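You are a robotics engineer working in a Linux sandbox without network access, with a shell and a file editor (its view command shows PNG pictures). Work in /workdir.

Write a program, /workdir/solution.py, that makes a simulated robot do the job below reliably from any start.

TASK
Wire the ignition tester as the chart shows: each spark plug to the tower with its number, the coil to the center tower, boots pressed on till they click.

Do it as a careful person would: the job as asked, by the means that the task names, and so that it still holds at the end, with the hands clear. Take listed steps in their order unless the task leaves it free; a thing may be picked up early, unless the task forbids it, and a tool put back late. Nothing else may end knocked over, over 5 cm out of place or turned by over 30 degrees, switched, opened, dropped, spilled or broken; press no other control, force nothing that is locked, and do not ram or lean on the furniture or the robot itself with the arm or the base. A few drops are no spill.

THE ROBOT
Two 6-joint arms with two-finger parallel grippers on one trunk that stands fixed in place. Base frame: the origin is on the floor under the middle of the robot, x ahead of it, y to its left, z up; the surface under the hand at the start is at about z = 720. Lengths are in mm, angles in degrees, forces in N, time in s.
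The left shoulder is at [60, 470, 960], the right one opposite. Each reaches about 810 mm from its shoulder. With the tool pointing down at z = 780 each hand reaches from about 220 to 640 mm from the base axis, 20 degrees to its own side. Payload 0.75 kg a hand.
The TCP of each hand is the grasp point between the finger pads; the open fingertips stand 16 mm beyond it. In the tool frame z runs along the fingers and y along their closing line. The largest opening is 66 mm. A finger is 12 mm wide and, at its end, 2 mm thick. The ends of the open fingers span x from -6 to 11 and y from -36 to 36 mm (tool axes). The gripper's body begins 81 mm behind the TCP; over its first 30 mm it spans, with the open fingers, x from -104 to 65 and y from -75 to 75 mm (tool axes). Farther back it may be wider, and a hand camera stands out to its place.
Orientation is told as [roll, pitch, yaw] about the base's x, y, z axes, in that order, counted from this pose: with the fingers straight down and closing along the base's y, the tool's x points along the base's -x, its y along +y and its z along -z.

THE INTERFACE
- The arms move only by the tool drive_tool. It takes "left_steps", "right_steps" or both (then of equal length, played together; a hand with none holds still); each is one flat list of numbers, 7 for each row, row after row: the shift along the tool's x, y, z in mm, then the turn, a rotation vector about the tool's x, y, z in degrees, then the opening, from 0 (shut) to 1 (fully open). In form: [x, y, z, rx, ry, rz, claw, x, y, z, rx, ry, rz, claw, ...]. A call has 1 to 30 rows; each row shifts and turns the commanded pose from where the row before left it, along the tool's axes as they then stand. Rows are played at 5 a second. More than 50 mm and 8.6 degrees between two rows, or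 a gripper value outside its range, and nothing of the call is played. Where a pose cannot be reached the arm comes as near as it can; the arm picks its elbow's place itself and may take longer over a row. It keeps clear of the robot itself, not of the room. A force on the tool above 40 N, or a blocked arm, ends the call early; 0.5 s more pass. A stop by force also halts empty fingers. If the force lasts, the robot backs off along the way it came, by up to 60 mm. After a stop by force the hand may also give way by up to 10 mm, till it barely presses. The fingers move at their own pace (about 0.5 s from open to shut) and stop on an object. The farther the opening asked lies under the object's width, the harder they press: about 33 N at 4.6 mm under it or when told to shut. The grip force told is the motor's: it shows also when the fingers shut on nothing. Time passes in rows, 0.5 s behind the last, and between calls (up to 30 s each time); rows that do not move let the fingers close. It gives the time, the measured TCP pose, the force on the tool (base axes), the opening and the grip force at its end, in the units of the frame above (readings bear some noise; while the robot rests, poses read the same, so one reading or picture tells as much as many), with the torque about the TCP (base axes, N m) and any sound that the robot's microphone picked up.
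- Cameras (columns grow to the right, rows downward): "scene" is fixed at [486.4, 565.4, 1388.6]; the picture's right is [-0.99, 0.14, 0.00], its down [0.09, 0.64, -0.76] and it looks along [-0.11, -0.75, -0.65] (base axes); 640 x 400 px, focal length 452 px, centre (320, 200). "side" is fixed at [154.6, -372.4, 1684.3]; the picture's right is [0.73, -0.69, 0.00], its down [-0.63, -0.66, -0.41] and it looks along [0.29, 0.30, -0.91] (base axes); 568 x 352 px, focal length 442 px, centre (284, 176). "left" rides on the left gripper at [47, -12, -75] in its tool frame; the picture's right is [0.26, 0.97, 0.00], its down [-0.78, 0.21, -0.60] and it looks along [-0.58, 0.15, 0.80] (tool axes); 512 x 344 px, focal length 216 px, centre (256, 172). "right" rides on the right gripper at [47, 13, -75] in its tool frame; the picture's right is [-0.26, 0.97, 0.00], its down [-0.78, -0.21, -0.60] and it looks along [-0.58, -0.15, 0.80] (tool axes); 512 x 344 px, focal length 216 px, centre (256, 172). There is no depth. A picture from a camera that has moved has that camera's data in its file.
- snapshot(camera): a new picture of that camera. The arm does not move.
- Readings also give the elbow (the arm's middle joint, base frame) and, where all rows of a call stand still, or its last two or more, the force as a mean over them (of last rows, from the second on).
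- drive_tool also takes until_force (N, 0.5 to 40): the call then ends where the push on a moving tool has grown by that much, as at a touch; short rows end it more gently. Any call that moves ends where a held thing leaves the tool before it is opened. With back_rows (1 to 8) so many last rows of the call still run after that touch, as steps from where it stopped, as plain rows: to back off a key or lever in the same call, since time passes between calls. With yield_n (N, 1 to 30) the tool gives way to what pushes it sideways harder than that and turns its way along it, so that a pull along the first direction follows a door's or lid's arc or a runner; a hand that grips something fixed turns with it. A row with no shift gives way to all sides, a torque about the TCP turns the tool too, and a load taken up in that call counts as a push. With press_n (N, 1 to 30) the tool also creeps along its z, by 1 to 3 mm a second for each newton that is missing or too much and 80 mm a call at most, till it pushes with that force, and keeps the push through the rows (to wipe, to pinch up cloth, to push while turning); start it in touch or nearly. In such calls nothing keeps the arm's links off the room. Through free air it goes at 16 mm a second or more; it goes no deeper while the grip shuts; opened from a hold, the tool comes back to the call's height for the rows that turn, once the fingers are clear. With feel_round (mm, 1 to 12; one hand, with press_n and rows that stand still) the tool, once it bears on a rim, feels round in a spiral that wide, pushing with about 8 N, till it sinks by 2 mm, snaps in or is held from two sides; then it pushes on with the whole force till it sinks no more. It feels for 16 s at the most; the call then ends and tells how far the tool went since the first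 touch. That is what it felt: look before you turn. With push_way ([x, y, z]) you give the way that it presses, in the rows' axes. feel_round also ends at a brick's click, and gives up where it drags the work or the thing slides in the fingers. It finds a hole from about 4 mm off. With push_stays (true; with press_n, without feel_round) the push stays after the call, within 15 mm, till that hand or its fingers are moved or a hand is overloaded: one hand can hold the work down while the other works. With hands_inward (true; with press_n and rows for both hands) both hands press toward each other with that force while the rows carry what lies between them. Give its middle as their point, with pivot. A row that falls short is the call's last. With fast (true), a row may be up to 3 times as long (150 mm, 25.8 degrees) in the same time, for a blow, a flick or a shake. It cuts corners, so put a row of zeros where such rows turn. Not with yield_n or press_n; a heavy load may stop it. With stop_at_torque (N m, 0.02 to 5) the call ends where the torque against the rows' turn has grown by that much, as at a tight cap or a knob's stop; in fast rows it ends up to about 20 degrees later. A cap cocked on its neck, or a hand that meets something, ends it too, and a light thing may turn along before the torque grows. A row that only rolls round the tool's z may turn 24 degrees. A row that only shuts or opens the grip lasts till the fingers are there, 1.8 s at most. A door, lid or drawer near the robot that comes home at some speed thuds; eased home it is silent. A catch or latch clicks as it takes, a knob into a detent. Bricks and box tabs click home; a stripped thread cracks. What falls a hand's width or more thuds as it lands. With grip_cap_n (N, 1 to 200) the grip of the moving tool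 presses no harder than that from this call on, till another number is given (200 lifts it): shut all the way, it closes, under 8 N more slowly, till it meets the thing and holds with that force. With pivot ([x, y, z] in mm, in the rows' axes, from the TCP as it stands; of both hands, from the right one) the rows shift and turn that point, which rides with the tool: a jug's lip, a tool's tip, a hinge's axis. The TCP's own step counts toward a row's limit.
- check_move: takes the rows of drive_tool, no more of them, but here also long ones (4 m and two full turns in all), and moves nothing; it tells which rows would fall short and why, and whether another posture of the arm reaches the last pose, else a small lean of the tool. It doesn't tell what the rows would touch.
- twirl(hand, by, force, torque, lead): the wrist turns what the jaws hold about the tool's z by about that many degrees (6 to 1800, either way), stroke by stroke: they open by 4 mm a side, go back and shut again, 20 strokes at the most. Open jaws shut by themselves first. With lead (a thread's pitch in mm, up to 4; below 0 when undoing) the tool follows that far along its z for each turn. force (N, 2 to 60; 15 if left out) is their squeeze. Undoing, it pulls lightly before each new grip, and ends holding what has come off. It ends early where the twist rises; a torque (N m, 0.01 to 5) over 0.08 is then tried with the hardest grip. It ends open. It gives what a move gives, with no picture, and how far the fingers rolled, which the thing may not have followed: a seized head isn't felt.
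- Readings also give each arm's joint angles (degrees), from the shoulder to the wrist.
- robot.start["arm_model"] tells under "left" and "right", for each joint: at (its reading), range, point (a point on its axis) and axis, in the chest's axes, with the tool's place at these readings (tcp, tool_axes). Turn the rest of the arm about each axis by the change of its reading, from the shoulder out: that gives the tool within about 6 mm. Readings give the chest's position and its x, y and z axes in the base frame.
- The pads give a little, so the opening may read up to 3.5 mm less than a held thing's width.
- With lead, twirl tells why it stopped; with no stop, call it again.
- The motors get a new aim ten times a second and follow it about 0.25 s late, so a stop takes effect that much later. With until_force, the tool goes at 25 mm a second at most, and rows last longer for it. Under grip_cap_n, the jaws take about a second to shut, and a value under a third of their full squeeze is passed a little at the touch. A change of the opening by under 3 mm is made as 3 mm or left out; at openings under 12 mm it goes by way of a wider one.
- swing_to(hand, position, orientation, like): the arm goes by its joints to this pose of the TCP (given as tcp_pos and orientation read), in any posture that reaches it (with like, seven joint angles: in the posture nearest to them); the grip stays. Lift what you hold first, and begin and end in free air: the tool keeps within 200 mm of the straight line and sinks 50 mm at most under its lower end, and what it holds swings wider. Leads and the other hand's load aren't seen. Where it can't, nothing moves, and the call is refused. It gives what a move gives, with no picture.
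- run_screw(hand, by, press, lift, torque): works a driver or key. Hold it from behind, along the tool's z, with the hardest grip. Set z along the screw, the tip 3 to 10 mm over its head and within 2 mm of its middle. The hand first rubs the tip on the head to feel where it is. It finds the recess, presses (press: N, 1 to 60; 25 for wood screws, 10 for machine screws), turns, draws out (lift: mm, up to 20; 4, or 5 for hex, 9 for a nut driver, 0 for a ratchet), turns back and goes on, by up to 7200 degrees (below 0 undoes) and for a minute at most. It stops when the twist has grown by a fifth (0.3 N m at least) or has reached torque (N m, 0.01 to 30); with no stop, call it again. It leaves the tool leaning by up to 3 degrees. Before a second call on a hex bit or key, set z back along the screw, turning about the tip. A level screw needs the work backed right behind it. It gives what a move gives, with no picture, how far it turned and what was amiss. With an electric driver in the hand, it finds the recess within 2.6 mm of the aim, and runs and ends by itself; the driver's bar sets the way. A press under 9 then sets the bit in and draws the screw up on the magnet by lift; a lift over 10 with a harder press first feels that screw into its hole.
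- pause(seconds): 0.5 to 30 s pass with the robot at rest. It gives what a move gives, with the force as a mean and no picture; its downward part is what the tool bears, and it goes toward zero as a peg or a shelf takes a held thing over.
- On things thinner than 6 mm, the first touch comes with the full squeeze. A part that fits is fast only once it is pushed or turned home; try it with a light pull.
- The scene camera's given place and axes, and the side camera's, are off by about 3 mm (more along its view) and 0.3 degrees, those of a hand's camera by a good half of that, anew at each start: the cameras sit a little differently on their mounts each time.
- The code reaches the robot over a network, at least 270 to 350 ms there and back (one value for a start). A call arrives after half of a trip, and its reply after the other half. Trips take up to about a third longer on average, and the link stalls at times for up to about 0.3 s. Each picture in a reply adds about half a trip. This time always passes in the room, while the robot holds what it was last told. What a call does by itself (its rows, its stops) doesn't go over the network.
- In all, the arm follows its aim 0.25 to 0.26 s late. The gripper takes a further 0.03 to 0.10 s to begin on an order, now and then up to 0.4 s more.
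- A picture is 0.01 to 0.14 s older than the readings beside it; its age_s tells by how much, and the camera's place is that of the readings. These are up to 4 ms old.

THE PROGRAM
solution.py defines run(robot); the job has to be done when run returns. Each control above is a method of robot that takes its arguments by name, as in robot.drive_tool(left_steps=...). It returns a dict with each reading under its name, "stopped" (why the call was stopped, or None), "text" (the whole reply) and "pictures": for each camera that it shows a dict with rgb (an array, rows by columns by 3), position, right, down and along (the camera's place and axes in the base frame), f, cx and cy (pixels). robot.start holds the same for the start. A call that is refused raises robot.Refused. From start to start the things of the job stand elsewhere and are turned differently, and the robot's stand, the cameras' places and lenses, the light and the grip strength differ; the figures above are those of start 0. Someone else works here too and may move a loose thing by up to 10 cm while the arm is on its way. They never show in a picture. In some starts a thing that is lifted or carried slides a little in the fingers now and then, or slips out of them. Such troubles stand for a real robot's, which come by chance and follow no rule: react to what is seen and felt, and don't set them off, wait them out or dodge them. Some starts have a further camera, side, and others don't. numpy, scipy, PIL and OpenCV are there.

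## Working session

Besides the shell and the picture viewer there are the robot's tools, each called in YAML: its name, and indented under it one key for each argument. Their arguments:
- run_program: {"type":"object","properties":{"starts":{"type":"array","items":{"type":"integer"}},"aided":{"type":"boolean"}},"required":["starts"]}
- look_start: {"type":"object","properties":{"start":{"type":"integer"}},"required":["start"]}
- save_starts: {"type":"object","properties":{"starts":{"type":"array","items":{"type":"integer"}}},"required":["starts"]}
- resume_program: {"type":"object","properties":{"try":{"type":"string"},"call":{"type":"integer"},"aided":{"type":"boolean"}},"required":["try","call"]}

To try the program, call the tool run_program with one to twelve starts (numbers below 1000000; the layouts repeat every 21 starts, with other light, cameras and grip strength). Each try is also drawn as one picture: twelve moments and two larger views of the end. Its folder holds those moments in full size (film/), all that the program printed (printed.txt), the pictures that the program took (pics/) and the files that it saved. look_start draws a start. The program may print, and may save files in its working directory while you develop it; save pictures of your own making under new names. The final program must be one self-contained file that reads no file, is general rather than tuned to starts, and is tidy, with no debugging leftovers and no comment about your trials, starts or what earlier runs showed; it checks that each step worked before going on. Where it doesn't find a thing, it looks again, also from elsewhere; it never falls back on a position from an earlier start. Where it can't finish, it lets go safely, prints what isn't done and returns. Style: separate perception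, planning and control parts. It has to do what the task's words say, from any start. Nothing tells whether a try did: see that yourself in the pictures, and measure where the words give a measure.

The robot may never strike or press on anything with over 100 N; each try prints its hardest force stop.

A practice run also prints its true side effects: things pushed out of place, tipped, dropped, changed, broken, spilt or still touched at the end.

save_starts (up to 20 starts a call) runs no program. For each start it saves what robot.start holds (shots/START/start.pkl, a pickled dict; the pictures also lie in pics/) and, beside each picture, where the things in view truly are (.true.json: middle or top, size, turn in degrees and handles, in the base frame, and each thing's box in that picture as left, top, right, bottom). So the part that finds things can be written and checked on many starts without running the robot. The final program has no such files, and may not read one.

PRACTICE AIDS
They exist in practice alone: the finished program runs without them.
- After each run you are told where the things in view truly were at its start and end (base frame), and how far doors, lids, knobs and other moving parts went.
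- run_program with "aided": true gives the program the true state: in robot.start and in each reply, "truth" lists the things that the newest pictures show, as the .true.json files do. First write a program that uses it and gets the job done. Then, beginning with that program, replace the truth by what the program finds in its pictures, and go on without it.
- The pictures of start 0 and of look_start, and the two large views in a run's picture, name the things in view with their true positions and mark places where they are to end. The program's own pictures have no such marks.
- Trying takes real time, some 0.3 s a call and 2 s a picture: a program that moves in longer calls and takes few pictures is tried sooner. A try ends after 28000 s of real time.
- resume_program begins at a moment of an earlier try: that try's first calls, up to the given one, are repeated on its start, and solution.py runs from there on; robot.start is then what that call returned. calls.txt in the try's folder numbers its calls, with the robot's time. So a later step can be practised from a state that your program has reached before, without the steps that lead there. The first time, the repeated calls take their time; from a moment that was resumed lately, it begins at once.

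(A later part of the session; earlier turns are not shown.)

```bash
cd /workdir && cat src/q_press.py src/t_task.py
```

```text
from p_control import *  # DEV


class Press:
    """Presses the held boot onto a post until it clicks, starting about 30 mm over the tip."""

    HARDEST = 33.0

    def __init__(self, hand, post, heading):
        self.hand, self.tip, self.heading = hand, POST_TIPS[post], heading
        self.radial = unit((self.tip - hand.calibration.skeleton(hand.joints)[1][0]) * [1, 1, 0])
        self.across = np.cross(EZ, self.radial)
        self.drag, self.load = np.zeros(3), np.zeros(3)

    @property
    def mouth(self):
        """Where the mouth is, from the tip."""
        return apply(self.hand.tool, self.hand.held[:3, 3]) - self.tip

    def error(self, height):
        return difference(self.hand.tool, seat_pose(self.hand.held, self.tip, self.heading, height))

    def run(self):
        for attempt in range(4):
            self.line_up()
            if self.push(attempt):
                return self.unload()
            self.draw_off()
        raise Setback("the boot did not click")

    def move_to(self, height):
        step = self.error(height)
        if abs(self.mouth @ self.across) < 0.8:
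            step[:3] += self.across * (self.mouth @ self.across)
        done = self.hand.step(step)
        note("  al", self.mouth, self.error(self.mouth[2])[3:], self.hand.force)  # DEV
        if not done:
            raise Setback("the arm was stopped over the post")

    def line_up(self):
        """Come down to just over the tip, measuring boot and post in one picture on the way."""
        self.move_to(22)
        self.move_to(13)
        self.drag = self.hand.force * [1, 1, 0]
        if not measure_hold(self.hand).placed:
            raise Setback("the post is not seen where it should be")
        for height in (9, 5.5, 2.5, 1.5, 1.5):
            self.move_to(height)
            mouth = self.mouth
            if mouth[2] < 4 and abs(mouth @ self.radial) < 0.9 and abs(mouth @ self.across) < 1.4:
                break

    def bear(self, advance, extra, sway=0.0):
        """A step in touch: sink, push harder, and give way to what presses from the side."""
        push = 0.6 * (self.hand.force * [1, 1, 0] - 0.6 * self.drag) - EZ * extra + self.radial * sway
        self.load = self.load + push
        upright = 0.6 * self.error(self.mouth[2])[3:]
        done = self.hand.step(np.r_[-EZ * advance, upright], push, free=False, rows=3)
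        if not done:
            self.load = np.zeros(3)
        note("  pr", self.mouth, upright / 0.6, self.hand.force, self.load)  # DEV
        return done

    def push(self, attempt):
        hand = self.hand
        hand.clicked, self.load = False, np.zeros(3)
        hand.step(self.error(-7) * [0.7, 0.7, 1, 0.7, 0.7, 0.7], pace=3)
        gain, stalls = 3.0, 0
        for _ in range(32):
            height, force = self.mouth[2], hand.force[2]
            if hand.clicked:
                if force < 28 and height > 0.7 - SEATED_DEPTH:
                    self.bear(1.5, 1.0)
                return True
            limit = self.HARDEST if height < -9 else 17.0 + 3 * attempt
            stalls += force > limit - 3 and gain < 0.8
            if stalls > (6 if height < -9 else 2) or height < -SEATED_DEPTH - 4 or hand.width < 12:
                break
            extra = min(0.0 if gain > 1.5 else 3.0, limit - force)
            if not self.bear(min(3.0, 1.1 * max(gain, 0.3)), extra, 5.0 * (-1) ** stalls * (stalls > 0)):
                break
            gain = height - self.mouth[2]
        return hand.clicked

    def unload(self):
        self.hand.step(np.zeros(6), -self.load, free=False)
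        self.load = np.zeros(3)

    def draw_off(self):
        """Take a boot that has not clicked off the post again."""
        self.unload()
        self.drag = -self.drag
        for _ in range(14):
            if self.mouth[2] > 0 or self.hand.force[2] < -28 or not self.bear(-4.0, -1.5):
                break
        if self.mouth[2] < -3:
            raise Setback("the boot is stuck on the post")
        self.hand.step(np.r_[EZ * (30 - self.mouth[2]), 0, 0, 0], -self.load)


def measure_hold(hand):
    """Find how the boot sits in the fingers now, and return the picture."""
    if not 14 < hand.width < 20.5:
        raise Setback("the boot is not in the fingers")
    picture = hand.look()
    for spread in ([4, 1, 3, 6, 1.5], [10, 1.5, 6, 18, 3]):
        frame, quality = fit_boot(picture, hand.held, np.array(spread), hand.width)
        note("hold", frame[:3, 3], angle_between(-frame[:3, 2], EZ), quality)  # DEV
        if quality > 0.55:
            hand.held = frame
            return picture
    raise Setback("the boot is not seen in the fingers")
from q_press import *  # DEV

PLUG_ORDER = "3241"
VIEWPOINTS = {
    "right": [([-150, -50, 300], [0, 0, 20]), ([-150, -250, 300], [0, 0, 0]), ([-110, -330, 330], [0, -10, 90])],
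    "left": [([-190, 120, 300], [0, 0, -20]), ([-230, 280, 300], [0, -25, -30]), ([-110, 260, 310], [0, -10, -90])]}
FURTHER_VIEWPOINTS = {
    "right": [([-230, -60, 270], [0, -30, 20]), ([-230, -280, 270], [0, -30, 0]), ([-200, -150, 230], [0, 0, 80])],
    "left": [([-150, 230, 280], [0, 0, 0]), ([-230, 90, 260], [0, -25, -10]), ([-200, 230, 230], [0, 0, -80])]}


class Job:
    """Wires the tester one boot at a time: look, choose, take, press on, let go."""

    ROUNDS = 8

    def __init__(self, robot):
        self.rig = Rig(robot)
        self.loose, self.misses = [], []

    # Looking

    def locate_tester(self):
        """Find the tester with the fixed cameras, else with the hands' cameras from several places."""
        rig = self.rig

        def pictures():
            yield from (rig.picture(name) for name in rig.fixed_cameras)
            for hand in rig.hands:
                hand.follow([self.parked(hand)])
            yield from (rig.picture(name) for name in rig.fixed_cameras)
            for hand in rig.hands:
                sign = np.sign(hand.model.shoulder[1])
                for y, yaw in ((200, -30), (80, -10), (300, -50)):
                    posture = hand.model.nearest(tool_pose([330, sign * y, 1050], [0, -20, sign * yaw]), hand.joints, 5)
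                    if posture is not None and hand.follow([posture]):
                        yield rig.picture(hand.side)
                hand.follow([self.parked(hand)])

        best = None, 0.45
        for picture in pictures():
            best = max(best, find_tester(picture), key=lambda found: found[1])
            note("tester", best[1])  # DEV
            if best[1] > 0.6:
                break
        if best[0] is None:
            raise Setback("the tester is not found")
        for hand in rig.hands:
            hand.calibration = Calibration(hand.model, invert(best[0]), hand.told_mount)

    def survey(self, thorough=False):
        """Look at the bench from both hands and the fixed cameras, and find all leads."""
        rig, views = self.rig, []
        for hand in sorted(rig.hands, key=self.is_parked):
            self.park(rig.other(hand))
            for position, orientation in VIEWPOINTS[hand.side] + FURTHER_VIEWPOINTS[hand.side] * thorough:
                planner, body = self.planner(hand), Body.bare(hand.WIDEST)
                stance = cheapest(planner.stance(tool_pose(np.add(position, shift), orientation), body)
                                  for shift in ([0, 0, 0], [-40, 0, 10], [-40, 0, 50]))
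                if stance and self.travel(hand, stance.posture, opening=hand.WIDEST):
                    picture = hand.look()
                    if picture.placed:
                        solids = [part.placed(picture.tool) for part in finger_parts(hand.width)]
                        views.append(View(picture, rig.landmarks() + solids + rig.other(hand).solids()))
            self.park(hand)
        if len(views) < 3:
            self.locate_tester()
            raise Setback("the hands' cameras did not see the tester where it was")
        arms = [part for hand in rig.hands for part in hand.solids()]
        for name in rig.fixed_cameras:
            picture = rig.picture(name)
            if place_fixed_camera(picture, rig.hands[0].calibration.origin(), rig.landmarks(), arms):
                views.append(View(picture, rig.landmarks() + arms))
        self.loose = Survey(views, list(rig.seated.values())).boots
        A = list(rig.seated.values()) + self.loose  # DEV
        for k, b in enumerate(A): note("  boot", k, b.post or "", b.colour[0], b.middle.round(), b.way * 10, b.score, "mate", A.index(b.mate) if b.mate else "-", b.margin, b.support)  # DEV
        keep("survey", dict(views=[dict(rgb=v.picture.rgb.astype(np.uint8), f=v.picture.focal, c=v.picture.centre, camera=v.camera, horizon=v.horizon.astype(np.float16)) for v in views], boots=A, cal=[h.calibration for h in rig.hands], joints=[h.joints for h in rig.hands]))  # DEV

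    # Moving

    def planner(self, hand, carried=None, wanted=None):
        boots = list(self.rig.seated.values()) + self.loose
        obstacles = Obstacles(hand.calibration.origin(), boots, self.rig.other(hand).spheres(), carried, wanted)
        return Planner(hand.calibration, obstacles, hand.joints)

    @staticmethod
    def parked(hand):
        tool = tool_pose([300, 0.8 * hand.model.shoulder[1], 1060], [0, 0, 0])
        return min(hand.model.inverse(tool), key=lambda q: abs(q[3]))

    def is_parked(self, hand):
        return np.abs(hand.joints - self.parked(hand))[:3].max() < 5

    def park(self, hand):
        if not self.is_parked(hand) and not self.travel(hand, self.parked(hand), opening=hand.WIDEST):
            hand.glide(shifted(hand.tool, [-40, 0, 70]))
            self.travel(hand, self.parked(hand), opening=hand.WIDEST)

    def travel(self, hand, posture, opening=None, carried=None, wanted=None):
        """Go to the posture by a planned path. False if there is none or the arm was stopped."""
        body = Body(max(hand.width, opening or 0), hand.held)
        anchor = carried.mate.tail if carried and carried.mate and carried.mate.post else None
        postures = self.planner(hand, carried, wanted).path(posture, body, anchor)
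        if postures is None:
            return False
        hand.opening = hand.opening if opening is None else opening
        return hand.follow(postures, 0.7 if carried else 1.0)

    # Handling

    def take(self, hand, boot, grasp):
        """Close the fingers on a boot or its cable as planned, and lift it a little."""
        self.misses.append(grasp.point)
        hand.grip(grasp.opening)
        if not self.travel(hand, grasp.posture, wanted=boot):
            raise Setback("the way to the boot is blocked")
        on_boot = grasp.thickness > 2 * CABLE_RADIUS
        if on_boot:
            grasp = self.look_closer(hand, boot, grasp)
        for back in (18, 7, 0, 0):
            step = difference(hand.tool, shifted(grasp.tool, -grasp.side * back))
            if (back or norm(step[:3]) > 1.2) and not hand.step(step):
                raise Setback("the fingers met something")
            note("  down", difference(hand.tool, grasp.tool), hand.force)  # DEV
        hand.grip(0)
        note("width", hand.width)  # DEV
        if not grasp.thickness - 4 < hand.width < grasp.thickness + 1.5:
            raise Setback(f"the fingers closed to {hand.width:.0f} mm")
        if on_boot and grasp.way @ boot.way > 0:
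            hand.held = invert(grasp.tool) @ boot_frame(grasp.point + GRIP_FROM_MOUTH * grasp.way, grasp.way)
        hand.glide(shifted(hand.tool, EZ * 45))
        if hand.width < grasp.thickness - 4:
            raise Setback("the lead slipped out of the fingers")
        self.misses.pop()

    def look_closer(self, hand, boot, grasp):
        """Check from near that the boot is still there, and correct the grasp."""
        picture = hand.look()
        spread = np.array([4, 4, 2, 2, 6] if boot.lying else [4, 4, 4, 6, 6])
        frame, quality = fit_boot(picture, invert(hand.tool) @ boot_frame(boot.mouth, boot.way), spread, hand.width)
        frame = hand.tool @ frame
        note("closer", quality, frame[:3, 3] - boot.mouth, angle_between(-frame[:3, 2], boot.way))  # DEV
        if quality < 0.42:
            raise Setback("the boot is not where it was")
        sign = np.sign(grasp.way @ boot.way)
        boot.place(frame[:3, 3], -frame[:3, 2])
        better = self.planner(hand, wanted=boot).grasp_tool(boot.mouth - GRIP_FROM_MOUTH * boot.way, sign * boot.way,
                                                            grasp.lean, grasp.roll, grasp.skew, grasp.opening,
                                                            grasp.thickness)
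        if better is None or norm(difference(grasp.tool, better.tool)[3:]) > 25:
            raise Setback("the boot lies otherwise than it seemed")
        return better

    def let_go(self, hand, away):
        """Open the fingers and draw them off."""
        hand.held = None
        hand.grip(max(hand.width + 11, 22))
        for shift in away:
            hand.glide(shifted(hand.tool, shift))

    def seat(self, hand, boot, post):
        """Carry the held boot to the post, press it on and let go."""
        for _ in range(3):
            before = hand.held
            seating = self.planner(hand, carried=boot).seating(hand.held, post)
            if seating is None or not self.travel(hand, seating.posture, carried=boot):
                raise Setback(f"the way to {post} is blocked")
            note("seating", seating.heading, seating.cost, hand.joints)  # DEV
            measure_hold(hand)
            if norm(before[:3, 3] - hand.held[:3, 3]) < 7 and angle_between(before[:3, 2], hand.held[:3, 2]) < 6:
                break
        try:
            Press(hand, post, seating.heading).run()
        finally:
            if hand.clicked:
                self.rig.seated[post] = seated_boot(post, boot.colour)
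                self.loose = [other for other in self.loose if other not in (boot, boot.mate)]
                for other in self.rig.seated.values():
                    if other is boot.mate:
                        other.path, other.mate = seated_boot(other.post, other.colour).path, None
                self.let_go(hand, [-45 * hand.tool[:3, 2], -60 * bearing(seating.heading)])
                hand.clicked = False

    def lay_down(self, hand, boot, landing):
        above = hand.calibration.posture(shifted(landing.tool, EZ * 40), landing.posture)
        if not self.travel(hand, landing.posture if above is None else above, carried=boot):
            raise Setback("the way to a free place is blocked")
        hand.glide(landing.tool)
        self.let_go(hand, [-30 * hand.tool[:3, 2] + 30 * EZ])

    def recover(self, hand, boot=None, grasp=None):
        """Get a hand empty and away from the leads, laying down what it holds."""
        tool = hand.tool
        on_post = hand.held is not None and any(
            norm(apply(tool, hand.held[:3, 3]) - tip + EZ * 14) < 15 for tip in POST_TIPS.values())
        if boot is not None and hand.opening == 0 and hand.width > 4 and tool[2, 3] > 45 and not on_post:
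            grasp.sign, grasp.distance = getattr(grasp, "sign", 1), getattr(grasp, "distance", 6.0)
            others = [other for other in self.loose if other is not boot]
            for landing in self.planner(hand, carried=boot).landings(grasp, boot, others)[:3]:
                try:
                    return self.lay_down(hand, boot, landing)
                except Setback:
                    continue
        if hand.width < 45:
            self.let_go(hand, [-30 * hand.tool[:3, 2] + 15 * EZ])

    # Deciding

    def candidates(self, anchor):
        """The loose boots that may go on next: the other end of the anchor's lead, or ends of unused leads."""
        if anchor == "coil":
            blue = [boot for boot in self.loose if boot.colour == "blue"]
            return [boot for boot in blue if boot.mate] or [boot for boot in blue if boot.score > 0.8]
        if anchor is not None:
            boot = self.rig.seated[anchor]
            sure = boot.mate in self.loose and boot.margin > 3.5 and boot.support > 0.7
            return [boot.mate] if sure else []
        return [boot for boot in self.loose if boot.colour == "yellow" and boot.mate in self.loose]

    def reluctance(self, boot, anchor):
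        """What speaks against taking this boot, apart from the grasp."""
        cost = 4.0 * sum(norm(miss - boot.middle) < 20 for miss in self.misses) + 10 * (1 - boot.score)
        if anchor is None:
            cost += 7 * (boot.middle[1] > boot.mate.middle[1]) - 0.02 * boot.mate.middle[0]
            for other in self.loose:
                if other not in (boot, boot.mate):
                    apart = boot.path[:, None] - other.path
                    crossing = norm(apart[..., :2]) < 6
                    cost += np.clip(-0.4 * apart[..., 2][crossing].mean(), 0, 1.5) if crossing.any() else 0
        return cost

    def choose_transfer(self, boots, post, anchor):
        plans = []
        for hand in self.rig.hands:
            for boot in boots:
                plan = self.planner(hand, wanted=boot).transfers([boot], post)[0]
                if plan:
                    note("  option", hand.side, boot.middle.round(), plan.grasp.cost, plan.seating.cost, self.reluctance(boot, anchor), plan.grasp.lean, plan.grasp.roll, plan.grasp.skew, plan.grasp.opening, plan.seating.heading)  # DEV
                    plan.hand, plan.cost = hand, plan.cost + self.reluctance(boot, anchor)
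                    plans.append(plan)
        return cheapest(plans)

    def choose_shift(self, boots, post, anchor):
        """A move that brings one of the boots to where an arm can take it and seat it."""
        plans = []
        for boot in sorted(boots, key=lambda boot: self.reluctance(boot, anchor))[:3]:
            others = [other for other in self.loose if other is not boot]
            takers = [self.planner(hand, carried=boot) for hand in self.rig.hands]
            for hand in self.rig.hands:
                for grasp in self.planner(hand, wanted=boot).handles(boot)[:3]:
                    missed = 4.0 * sum(norm(miss - grasp.point) < 15 for miss in self.misses)
                    landings = self.planner(hand, carried=boot).landings(grasp, boot, others)[:6]
                    landed = [landing.landed for landing in landings]
                    for landing, *onward in zip(landings, *(taker.transfers(landed, post) for taker in takers)):
                        cost = grasp.cost + missed + landing.cost + min((p.cost for p in onward if p), default=25)
                        plans.append(Choice(cost, hand=hand, boot=boot, grasp=grasp, landing=landing))
        return cheapest(plans)

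    def connect(self, post, anchor):
        """Seat one boot on the post. True once it has clicked."""
        self.misses, shifts, thorough = [], 0, False
        for _ in range(self.ROUNDS):
            plan = None
            try:
                self.survey(thorough)
                boots = self.candidates(anchor)
                thorough = not boots
                if not boots:
                    raise Setback("the boot for it is not found")
                plan = self.choose_transfer(boots, post, anchor)
                if plan is None or plan.cost > 16 + 8 * shifts:
                    plan = self.choose_shift(boots, post, anchor) or plan
                if plan is None:
                    thorough = True
                    raise Setback("the boot for it is out of reach")
                note("plan", post, plan.hand.side, plan.boot.middle.round(), plan.cost, plan.landing.landed.middle if hasattr(plan, "landing") else "", plan.grasp.point)  # DEV
                self.take(plan.hand, plan.boot, plan.grasp)
                if hasattr(plan, "landing"):
                    self.lay_down(plan.hand, plan.boot, plan.landing)
                    shifts += 1
                else:
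                    self.seat(plan.hand, plan.boot, post)
            except (Setback, self.rig.robot.Refused) as setback:
                print(f"{post}: {setback}")
                note("SETBACK", post, setback)  # DEV
                if plan is not None and post not in self.rig.seated:
                    self.recover(plan.hand, plan.boot, plan.grasp)
            if post in self.rig.seated:
                return True
        return False

    def steps(self):
        """(post, anchor) pairs: far towers first; the coil's lead last, unless no arm could then get at the center."""
        steps = [step for k in PLUG_ORDER for step in ((f"plug {k}", None), (f"tower {k}", f"plug {k}"))]
        for place in range(len(steps), 0, -2):
            boots = [seated_boot(post, "yellow") for post, _ in steps[:place]]
            costs = []
            for hand in self.rig.hands:
                obstacles = Obstacles(hand.calibration.origin(), boots, np.zeros((0, 4)))
                planner = Planner(hand.calibration, obstacles, hand.joints)
                costs += [planner.seating(nominal_hold(lean), "center tower") for lean in planner.LEANS]
            note("center at", place, [c and round(float(c.cost), 1) for c in costs])  # DEV
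            if cheapest(costs) and cheapest(costs).cost < 7:
                break
        return steps[:place] + [("center tower", "coil")] + steps[place:]

    def run(self):
        self.locate_tester()
        steps = self.steps()
        for post, anchor in steps:
            if anchor is None or anchor in self.rig.seated:
                self.connect(post, anchor)
        for hand in self.rig.hands:
            self.park(hand)
        return [post for post, _ in steps if post not in self.rig.seated]


def run(robot):
    try:
        missing = Job(robot).run()
        print("Not done: no boot on " + ", ".join(missing) if missing else "Done: all nine boots clicked home.")
    except Setback as setback:
        print(f"Not done: {setback}")
```

```bash
cd /workdir && cat src/d_vision.py src/k_arm.py src/l_calib.py devlog.py
```

```text
from b_shapes import *  # DEV


class Picture:
    """One picture with its pinhole model. A camera pose has the axes right, down, along."""

    def __init__(self, data):
        self.rgb = np.asarray(data["rgb"], np.float32)
        self.height, self.width = self.rgb.shape[:2]
        self.focal, self.centre = data["f"], np.array([data["cx"], data["cy"]]) - 0.5
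        axes = np.array([data["right"], data["down"], data["along"]]).T
        self.told = pose(Rotation.from_matrix(axes).as_matrix(), data["position"])
        self.camera = self.told
        smooth = cv2.GaussianBlur(self.rgb, (0, 0), 0.6)
        red, green, blue = np.moveaxis(np.log(smooth + 8), 2, 0)
        self.red = np.clip((red - green - 0.42) / 0.38, 0, 1)
        self.linear = cv2.GaussianBlur((self.rgb / 255) ** 2.2, (0, 0), 0.6)
        self.tones = np.dstack([(red + green + blue) / 3, 1.5 * (red - green), 1.5 * (green - blue)])

    def project(self, points, camera):
        local = (np.asarray(points, float) - camera[:3, 3]) @ camera[:3, :3]
        return local[..., :2] / np.maximum(local[..., 2:], 1e-3) * self.focal + self.centre

    def rays(self, pixels, camera):
        flat = (np.asarray(pixels, float) - self.centre) / self.focal
        return unit(np.concatenate([flat, np.ones(flat.shape[:-1] + (1,))], -1) @ camera[:3, :3].T)

    def shows(self, points, camera, border=3):
        pixels = self.project(points, camera)
        ahead = (np.asarray(points, float) - camera[:3, 3]) @ camera[:3, 2] > 15
        return ahead & np.all((pixels > border) & (pixels < [self.width - 1 - border, self.height - 1 - border]), -1)

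    @staticmethod
    def read(image, pixels):
        pixels = np.asarray(pixels, np.float32)
        if not pixels.size:
            return np.zeros(pixels.shape[:-1] + image.shape[2:], np.float32)
        grid = pixels.reshape(len(pixels), -1, 2)
        values = cv2.remap(image, grid[..., 0], grid[..., 1], cv2.INTER_LINEAR, borderMode=cv2.BORDER_REPLICATE)
        return values.reshape(pixels.shape[:-1] + image.shape[2:])


def first_hits(parts, picture, camera, pixels):
    """For each pixel the index of the nearest part (-1 for none) and its distance."""
    rays, eye = picture.rays(pixels, camera), camera[:3, 3]
    index, depth = np.full(len(pixels), -1), np.full(len(pixels), np.inf)
    columns, rows = np.ascontiguousarray(pixels.T)
    for k, part in enumerate(parts):
        if ((part.corners - eye) @ camera[:3, 2]).max() < 5:
            continue
        corners = picture.project(part.corners, camera)
        (left, top), (right, bottom) = corners.min(0), corners.max(0)
        near = np.flatnonzero((columns >= left) & (columns <= right) & (rows >= top) & (rows <= bottom))
        if len(near):
            t = part.depth_along(eye, rays[near])
            nearer = t < depth[near]
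            index[near[nearer]], depth[near[nearer]] = k, t[nearer]
    return index, depth


class Outline:
    """Points on the visible edges of some parts, with their outward directions in the picture."""

    def __init__(self, parts, screens, picture, camera, spacing=3.0):
        eye, found = camera[:3, 3], []
        for k, part in enumerate(parts):
            front = (part.normals @ eye > part.offsets)[part.faces]
            rim = front[:, 0] != front[:, 1]
            chosen = np.flatnonzero(rim | (front[:, 0] & part.sharp))
            found.append(np.c_[part.corners[part.edges[chosen]].reshape(-1, 6), [k] * len(chosen), rim[chosen], chosen])
        found = np.vstack(found)
        a, b = found[:, :3], found[:, 3:6]
        length = norm(np.cross(b - a, unit((a + b) / 2 - eye))) / norm((a + b) / 2 - eye) * picture.focal
        total = np.cumsum(length)
        marks = np.arange(spacing / 2, total[-1], spacing)
        edge = np.searchsorted(total, marks)
        share = 1 - (total[edge] - marks) / length[edge]
        points = a[edge] + (b - a)[edge] * share[:, None]
        seen = picture.shows(points, camera)
        edge, points, share = edge[seen], points[seen], share[seen]
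        owner, rim = found[edge, 6].astype(int), found[edge, 7] > 0
        pixels = picture.project(points, camera)
        along = unit(picture.project(points + unit(b - a)[edge] * 0.2, camera) - pixels)
        normals = np.c_[along[:, 1], -along[:, 0]]
        middles = picture.project(np.array([part.corners.mean(0) for part in parts]), camera)
        normals *= np.sign(np.sum((pixels - middles[owner]) * normals, 1))[:, None]
        everything = list(parts) + list(screens)
        hits, depths = first_hits(everything, picture, camera, np.r_[pixels - 0.3 * normals, pixels + 2 * normals])
        looks = np.array([part.look for part in everything] + ["none"])
        count, distance = len(pixels), norm(points - eye)
        inner, outer = looks[hits[:count]], looks[hits[count:]]
        step = depths[count:] - distance
        keep = (hits[:count] == owner) & (inner != "screen") & (outer != "screen") & (step > -3)
        keep &= (inner != outer) | (rim & (step > 8) & (inner != "dark")) | (~rim & (inner == "block"))
        self.points, self.normals = points[keep], normals[keep]
        self.inner, self.outer = inner[keep], outer[keep]
        self.debug = np.c_[owner, found[edge, 8], share][keep]  # DEV

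    def thinned(self, most):
        few, every = copy.copy(self), int(np.ceil(len(self.points) / most))
        few.points, few.normals = self.points[::every], self.normals[::every]
        few.inner, few.outer = self.inner[::every], self.outer[::every]
        return few

    def contrast(self, picture, pixels, blur=1):
        """How much each of the pixels (points x places x 2) looks like its point's edge: 0 to 1."""
        tones = picture.tones if blur == 1 else cv2.GaussianBlur(picture.tones, (0, 0), 0.6 * blur)
        n = self.normals[:, None] * blur
        t = n[..., ::-1] * [1, -1]
        inside, outside = pixels - 0.8 * n, pixels + 0.8 * n
        across = picture.read(tones, outside) - picture.read(tones, inside)
        along = picture.read(tones, pixels + 0.8 * t) - picture.read(tones, pixels - 0.8 * t)
        strength = np.maximum(norm(across) - 1.5 * norm(along), 0)
        score = strength / (strength + 0.15)
        red_in, red_out = (picture.read(picture.red, pixels + side * (1 + 1 / blur) * n) for side in (-1, 1))
        is_red, on_red = (self.inner == "red")[:, None], (self.outer == "red")[:, None]
        score *= np.where(is_red, 0.15 + 0.85 * red_in, 1 - 0.7 * red_in)
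        score *= np.where(on_red, 0.15 + 0.85 * red_out, 1 - 0.5 * red_out)
        score *= np.where((self.inner == "dark")[:, None] & (across[..., 0] < 0), 0.1, 1)
        return score

    def match(self, picture, pixels, reach):
        """For each point the offset along its normal of the likeliest edge, and that edge's contrast."""
        steps = np.arange(-reach - 1.25, reach + 1.3, 0.5)
        n = self.normals[:, None]
        line = pixels[:, None] + steps[None, :, None] * n
        profile = sum(picture.read(picture.linear, line + side * n[..., ::-1] * [1, -1]) for side in (-0.8, 0, 0.8))
        slope = norm(profile[:, 3:] - profile[:, :-3])
        a, b, c = slope[:, :-2], slope[:, 1:-1], slope[:, 2:]
        offsets = (steps[2:-3] + 0.25) + np.clip(0.25 * (a - c) / np.minimum(a - 2 * b + c, -1e-9), -0.3, 0.3)
        score = self.contrast(picture, pixels[:, None] + offsets[..., None] * n) * ((b >= a) & (b >= c))
        best = (score * np.exp(-0.5 * (offsets / (0.7 * reach)) ** 2)).argmax(1)
        rows = np.arange(len(best))
        return offsets[rows, best], np.where(score[rows, best] > 0.12, score[rows, best], 0)


class Fit:
    """Aligns the outline of some parts with a picture.

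    view(x) is the camera's pose among the parts for the unknowns x, each of which is expected to lie
    within about -1 to 1. Blinds are parts fixed to the camera that hide what is behind them.
    """

    EDGE_NOISE = 1.5

    def __init__(self, picture, parts, view, unknowns, blinds=(), tries=8):
        self.picture, self.parts, self.view, self.blinds = picture, parts, view, blinds
        self.x = np.zeros(unknowns)
        self.information = np.zeros((unknowns, unknowns))
        self.quality, self.count = 0.0, 0
        outline = self._outline(self.x)
        if len(outline.points) >= 12:
            guesses = [self._refine(outline, x, (6, 4, 2.5)) for x in self._search(outline, tries)]
            self.x = max(guesses, key=lambda x: self._merit(outline, x))
            for reach in (4, 2):
                outline = self._outline(self.x)
                if len(outline.points) >= 12:
                    self.x = self._refine(outline, self.x, (reach, 2))
                    offsets, scores = outline.match(picture, picture.project(outline.points, view(self.x)), 2)
                    agree = (scores > 0.2) & (np.abs(offsets) < 1)
                    self.quality, self.count = agree.mean(), agree.sum()
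        self.outline, self.camera = outline, view(self.x)

    def _outline(self, x):
        camera = self.view(x)
        return Outline(self.parts, [part.placed(camera) for part in self.blinds], self.picture, camera)

    def _linearise(self, points, x):
        pixels = self.picture.project(points, self.view(x))
        slopes = [self.picture.project(points, self.view(x + 0.01 * e)) - pixels for e in np.eye(len(x))]
        return pixels, np.stack(slopes, 2) / 0.01

    def _search(self, outline, tries):
        """Starting values: the best of many draws, judged on a blurred picture."""
        few = outline.thinned(160)
        pixels, slopes = self._linearise(few.points, self.x)
        metric = np.einsum("pik,pil->kl", slopes, slopes) / len(pixels)
        wander = np.sqrt(np.trace(metric))
        if wander < 1.5:
            return [self.x]
        random = np.random.default_rng(0)
        draws = random.normal(size=(int(np.clip(wander ** 2 * 12, 200, 3000)), len(self.x))) * 1.3
        for blur, scatter in ((3, 0.35), (2, 0.15), (1.5, 0)):
            contrast = few.contrast(self.picture, pixels[:, None] + np.einsum("pik,dk->pdi", slopes, draws), blur)
            merit = contrast.mean(0) - 0.003 * np.sum(draws ** 2, 1)
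            best = []
            while len(best) < (tries if scatter == 0 else 3 * tries) and merit.max() > -np.inf:
                best.append(draws[merit.argmax()])
                apart = draws - best[-1]
                merit[np.einsum("dk,kl,dl->d", apart, metric, apart) < (1.2 * blur) ** 2] = -np.inf
            draws = np.vstack([best] + [x + scatter * random.normal(size=(40, len(x))) for x in best])
        return [self.x] + best

    def _refine(self, outline, x, reaches):
        for reach in reaches:
            pixels, slopes = self._linearise(outline.points, x)
            offsets, scores = outline.match(self.picture, pixels, reach)
            rows, step = np.einsum("pi,pik->pk", outline.normals, slopes), np.zeros(len(x))
            for _ in range(5):
                weights = scores / (1 + ((offsets - rows @ step) / (0.35 * reach)) ** 2) ** 2 / self.EDGE_NOISE ** 2
                self.information = rows.T @ (rows * weights[:, None])
                step = np.linalg.solve(self.information + np.eye(len(x)), rows.T @ (weights * offsets) - x)
            x = x + step
        return x

    def _merit(self, outline, x):
        offsets, scores = outline.match(self.picture, self.picture.project(outline.points, self.view(x)), 2)
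        return np.mean(scores * np.exp(-0.5 * offsets ** 2)) - 0.003 * x @ x
from a_geom import *  # DEV


class ArmModel:
    """Closed-form kinematics of one arm: waist, shoulder, elbow and a spherical wrist."""

    REAL_JOINTS = [0, 1, 3, 4, 5, 6]

    def __init__(self, start, side):
        model = start["arm_model"][side]
        points = np.array(model["point"]) + start["chest position"]
        tcp = np.array(model["tcp"]) + start["chest position"]
        self.mirror = np.array([1.0] * 6 if model["axis"][0][2] > 0 else [-1.0, 1, 1, -1, 1, -1])
        self.limits = np.array(model["range"])[self.REAL_JOINTS]
        self.shoulder = points[1]
        self.upper = norm(points[3] - points[1])
        self.fore = norm(points[5] - points[3])
        self.wrist_in_tool = np.array(model["tool_axes"]) @ (points[5] - tcp)
        self.crank = angle_between(points[3] - points[1], EZ) - model["at"][1]

    def chain(self, joints):
        """Tool pose, and a point and the axis of each joint; for one posture or an array of them."""
        q = np.moveaxis(joints * self.mirror, -1, 0)
        waist = turn_about(2, q[0])
        elbow = self.shoulder + (waist @ turn_about(1, q[1] + self.crank))[..., 2] * self.upper
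        fore = waist @ turn_about(1, q[1] + q[2] - 90)
        wrist = elbow + fore[..., 0] * self.fore
        rolled = fore @ turn_about(0, q[3])
        hand = rolled @ turn_about(1, q[4]) @ turn_about(0, q[5])
        axes = hand[..., ::-1] * [-1, 1, 1]
        shoulder = self.shoulder + 0 * elbow
        points = np.stack([shoulder, shoulder, elbow, wrist, wrist, wrist], -2)
        spins = np.stack([waist[..., 2], waist[..., 1], waist[..., 1], fore[..., 0], rolled[..., 1], hand[..., 0]], -2)
        return pose(axes, wrist - axes @ self.wrist_in_tool), points, spins * self.mirror[:, None]

    def forward(self, joints):
        return self.chain(joints)[0]

    def jacobian(self, joints):
        """Tool step (mm, degrees; base axes) for a degree of each joint."""
        tool, points, spins = self.chain(joints)
        return np.vstack([np.radians(np.cross(spins, tool[:3, 3] - points)).T, spins.T])

    def inverse(self, tool, margin=0.0):
        """The postures (two at most) that reach the pose and keep a margin to the joints' ends."""
        reach = apply(tool, self.wrist_in_tool) - self.shoulder
        span = norm(reach)
        if not abs(self.upper - self.fore) + 1 < span < self.upper + self.fore - 0.2:
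            return []
        inner = lambda a, b, c: np.degrees(np.arccos((a * a + b * b - c * c) / (2 * a * b)))
        waist = np.degrees(np.arctan2(reach[1], reach[0]))
        shoulder = angle_between(reach, EZ) - inner(self.upper, span, self.fore) - self.crank
        elbow = 180 - inner(self.upper, self.fore, span) + self.crank
        fore = turn(EZ * waist) @ turn(EY * (shoulder + elbow - 90))
        hand = fore.T @ np.stack([tool[:3, 2], tool[:3, 1], -tool[:3, 0]], 1)
        bend = np.degrees(np.arccos(np.clip(hand[0, 0], -1, 1)))
        roll = np.degrees(np.arctan2(hand[1, 0], -hand[2, 0]))
        spin = np.degrees(np.arctan2(hand[0, 1], hand[0, 2]))
        found = [np.array([waist, shoulder, elbow, wrap(roll + flip), sign * bend, wrap(spin + flip)]) * self.mirror
                 for flip, sign in ((0, 1), (180, -1))]
        return [q for q in found if self.room(q) >= margin]

    def room(self, joints):
        return min((joints - self.limits[:, 0]).min(), (self.limits[:, 1] - joints).min())

    def nearest(self, tool, like, margin=0.0):
        return min(self.inverse(tool, margin), key=lambda q: np.abs(q - like).max(), default=None)

    def gravity_share(self, joints):
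        """The weight's torque on each joint, as a share of the most that it gets."""
        tool, points, spins = self.chain(joints)
        shoulder, elbow, wrist = points[..., 1:2, :], points[..., 2:3, :], points[..., 3:4, :]
        centres = [(shoulder + elbow) / 2, (elbow + wrist) / 2, wrist + 90 * tool[..., None, :3, 2]]
        levers = sum((centre - points) * (np.arange(6) <= last)[:, None] for centre, last in zip(centres, (1, 2, 5)))
        return (spins[..., 1] * levers[..., 0] - spins[..., 0] * levers[..., 1]) / [1, 900, 500, 90, 90, 1]
from k_arm import *  # DEV
from c_models import *  # DEV
from d_vision import *  # DEV


class Calibration:
    """Where a hand truly is on the bench, learnt by a Kalman filter from its camera's views of the tester.

    The unknowns are the arm's place, each joint's offset, sag and gain, and the camera's seat.
    """

    SPREAD = np.r_[4, 4, 3, 0.3, 0.3, 0.6, 1.2, 1.0, 1.0, 3.0, 2.5, 3.0, 0.02, 0.2, 0.2, 0.4, 0.4, 0.02,
                   [0.004] * 6, 1.2, 1.2, 1.2, 0.15, 0.15, 0.15]
    SCATTER = np.array([0.4, 0.4, 0.4, 0.15, 0.15, 0.15])
    MIDDLE = np.array([30.0, 30, 90, 0, 50, 50])

    def __init__(self, model, base, mount):
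        self.model, self.base, self.told_mount = model, base, mount
        self.x, self.covariance = np.zeros(len(self.SPREAD)), np.diag(self.SPREAD ** 2)
        self.views = 0

    def offsets(self, joints, x):
        return x[6:12] + x[12:18] * self.model.gravity_share(joints) + x[18:24] * (joints - self.MIDDLE)

    def origin(self, x=None):
        """The robot's base frame on the bench."""
        return nudged(np.eye(4), (self.x if x is None else x)[:6]) @ self.base

    def mount(self, x=None):
        return nudged(self.told_mount, (self.x if x is None else x)[24:])

    def tool(self, joints, x=None):
        x = self.x if x is None else x
        return self.origin(x) @ self.model.forward(joints + self.offsets(joints, x))

    def skeleton(self, joints):
        """The tool's pose and the places of shoulder, elbow and wrist."""
        tool, points, _ = self.model.chain(joints + self.offsets(joints, self.x))
        return self.origin() @ tool, apply(self.origin(), points[..., 1:4, :])

    def postures(self, tool, margin=3.0):
        """The joint readings at which the tool truly has this pose."""
        found = [q - self.offsets(q, self.x) for q in self.model.inverse(invert(self.origin()) @ tool, -8)]
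        return [q for q in found if self.model.room(q) >= margin]

    def posture(self, tool, like, margin=3.0):
        return min(self.postures(tool, margin), key=lambda q: np.abs(q - like).max(), default=None)

    def observe(self, picture, joints, parts, blinds):
        """Place the picture's camera on the bench, and learn from it if the tester is seen well."""
        tool, mount = self.tool(joints), self.mount()
        moved = lambda x: self.tool(joints, x) @ self.mount(x) @ invert(mount)
        slopes = np.stack([difference(tool, moved(self.x + step)) / step.sum()
                           for step in np.diag(self.SPREAD * 0.01)], 1)
        prior = slopes @ self.covariance @ slopes.T + np.diag(self.SCATTER ** 2)
        root = np.linalg.cholesky(prior)
        fit = Fit(picture, parts, lambda x: nudged(tool, root @ x) @ mount, 6,
                  [part.placed(invert(mount)) for part in blinds])
        picture.camera, picture.fit = tool @ mount, fit
        picture.placed = fit.quality > 0.42 and fit.count >= (25 if self.views >= 3 else 120) and fit.x @ fit.x < 40
        if picture.placed:
            gain = self.covariance @ slopes.T @ np.linalg.inv(prior)
            posterior = root @ np.linalg.inv(np.eye(6) + fit.information) @ root.T
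            self.x = self.x + gain @ root @ fit.x
            self.covariance += np.diag((0.01 * self.SPREAD) ** 2) - gain @ (prior - posterior) @ gain.T
            self.views += 1
            picture.camera = fit.camera
        return picture.placed
import os,pickle,time,numpy as np
np.set_printoptions(precision=1,suppress=True,linewidth=220)
F=None;T=[0];N={}
RUN='/runs/' in os.getcwd()
def note(*a):
    global F
    a=[round(float(x),2) if isinstance(x,(float,np.floating)) else x for x in a]
    if not RUN:
        if os.environ.get('V'): print(*a)
        return
    F=F or open('log.txt','w');print('%.0f'%T[0],*a,file=F,flush=True)
def keep(name,obj):
    if RUN:
        N[name]=N.get(name,0)+1;pickle.dump(obj,open('%s%02d.pkl'%(name,N[name]),'wb'))
```

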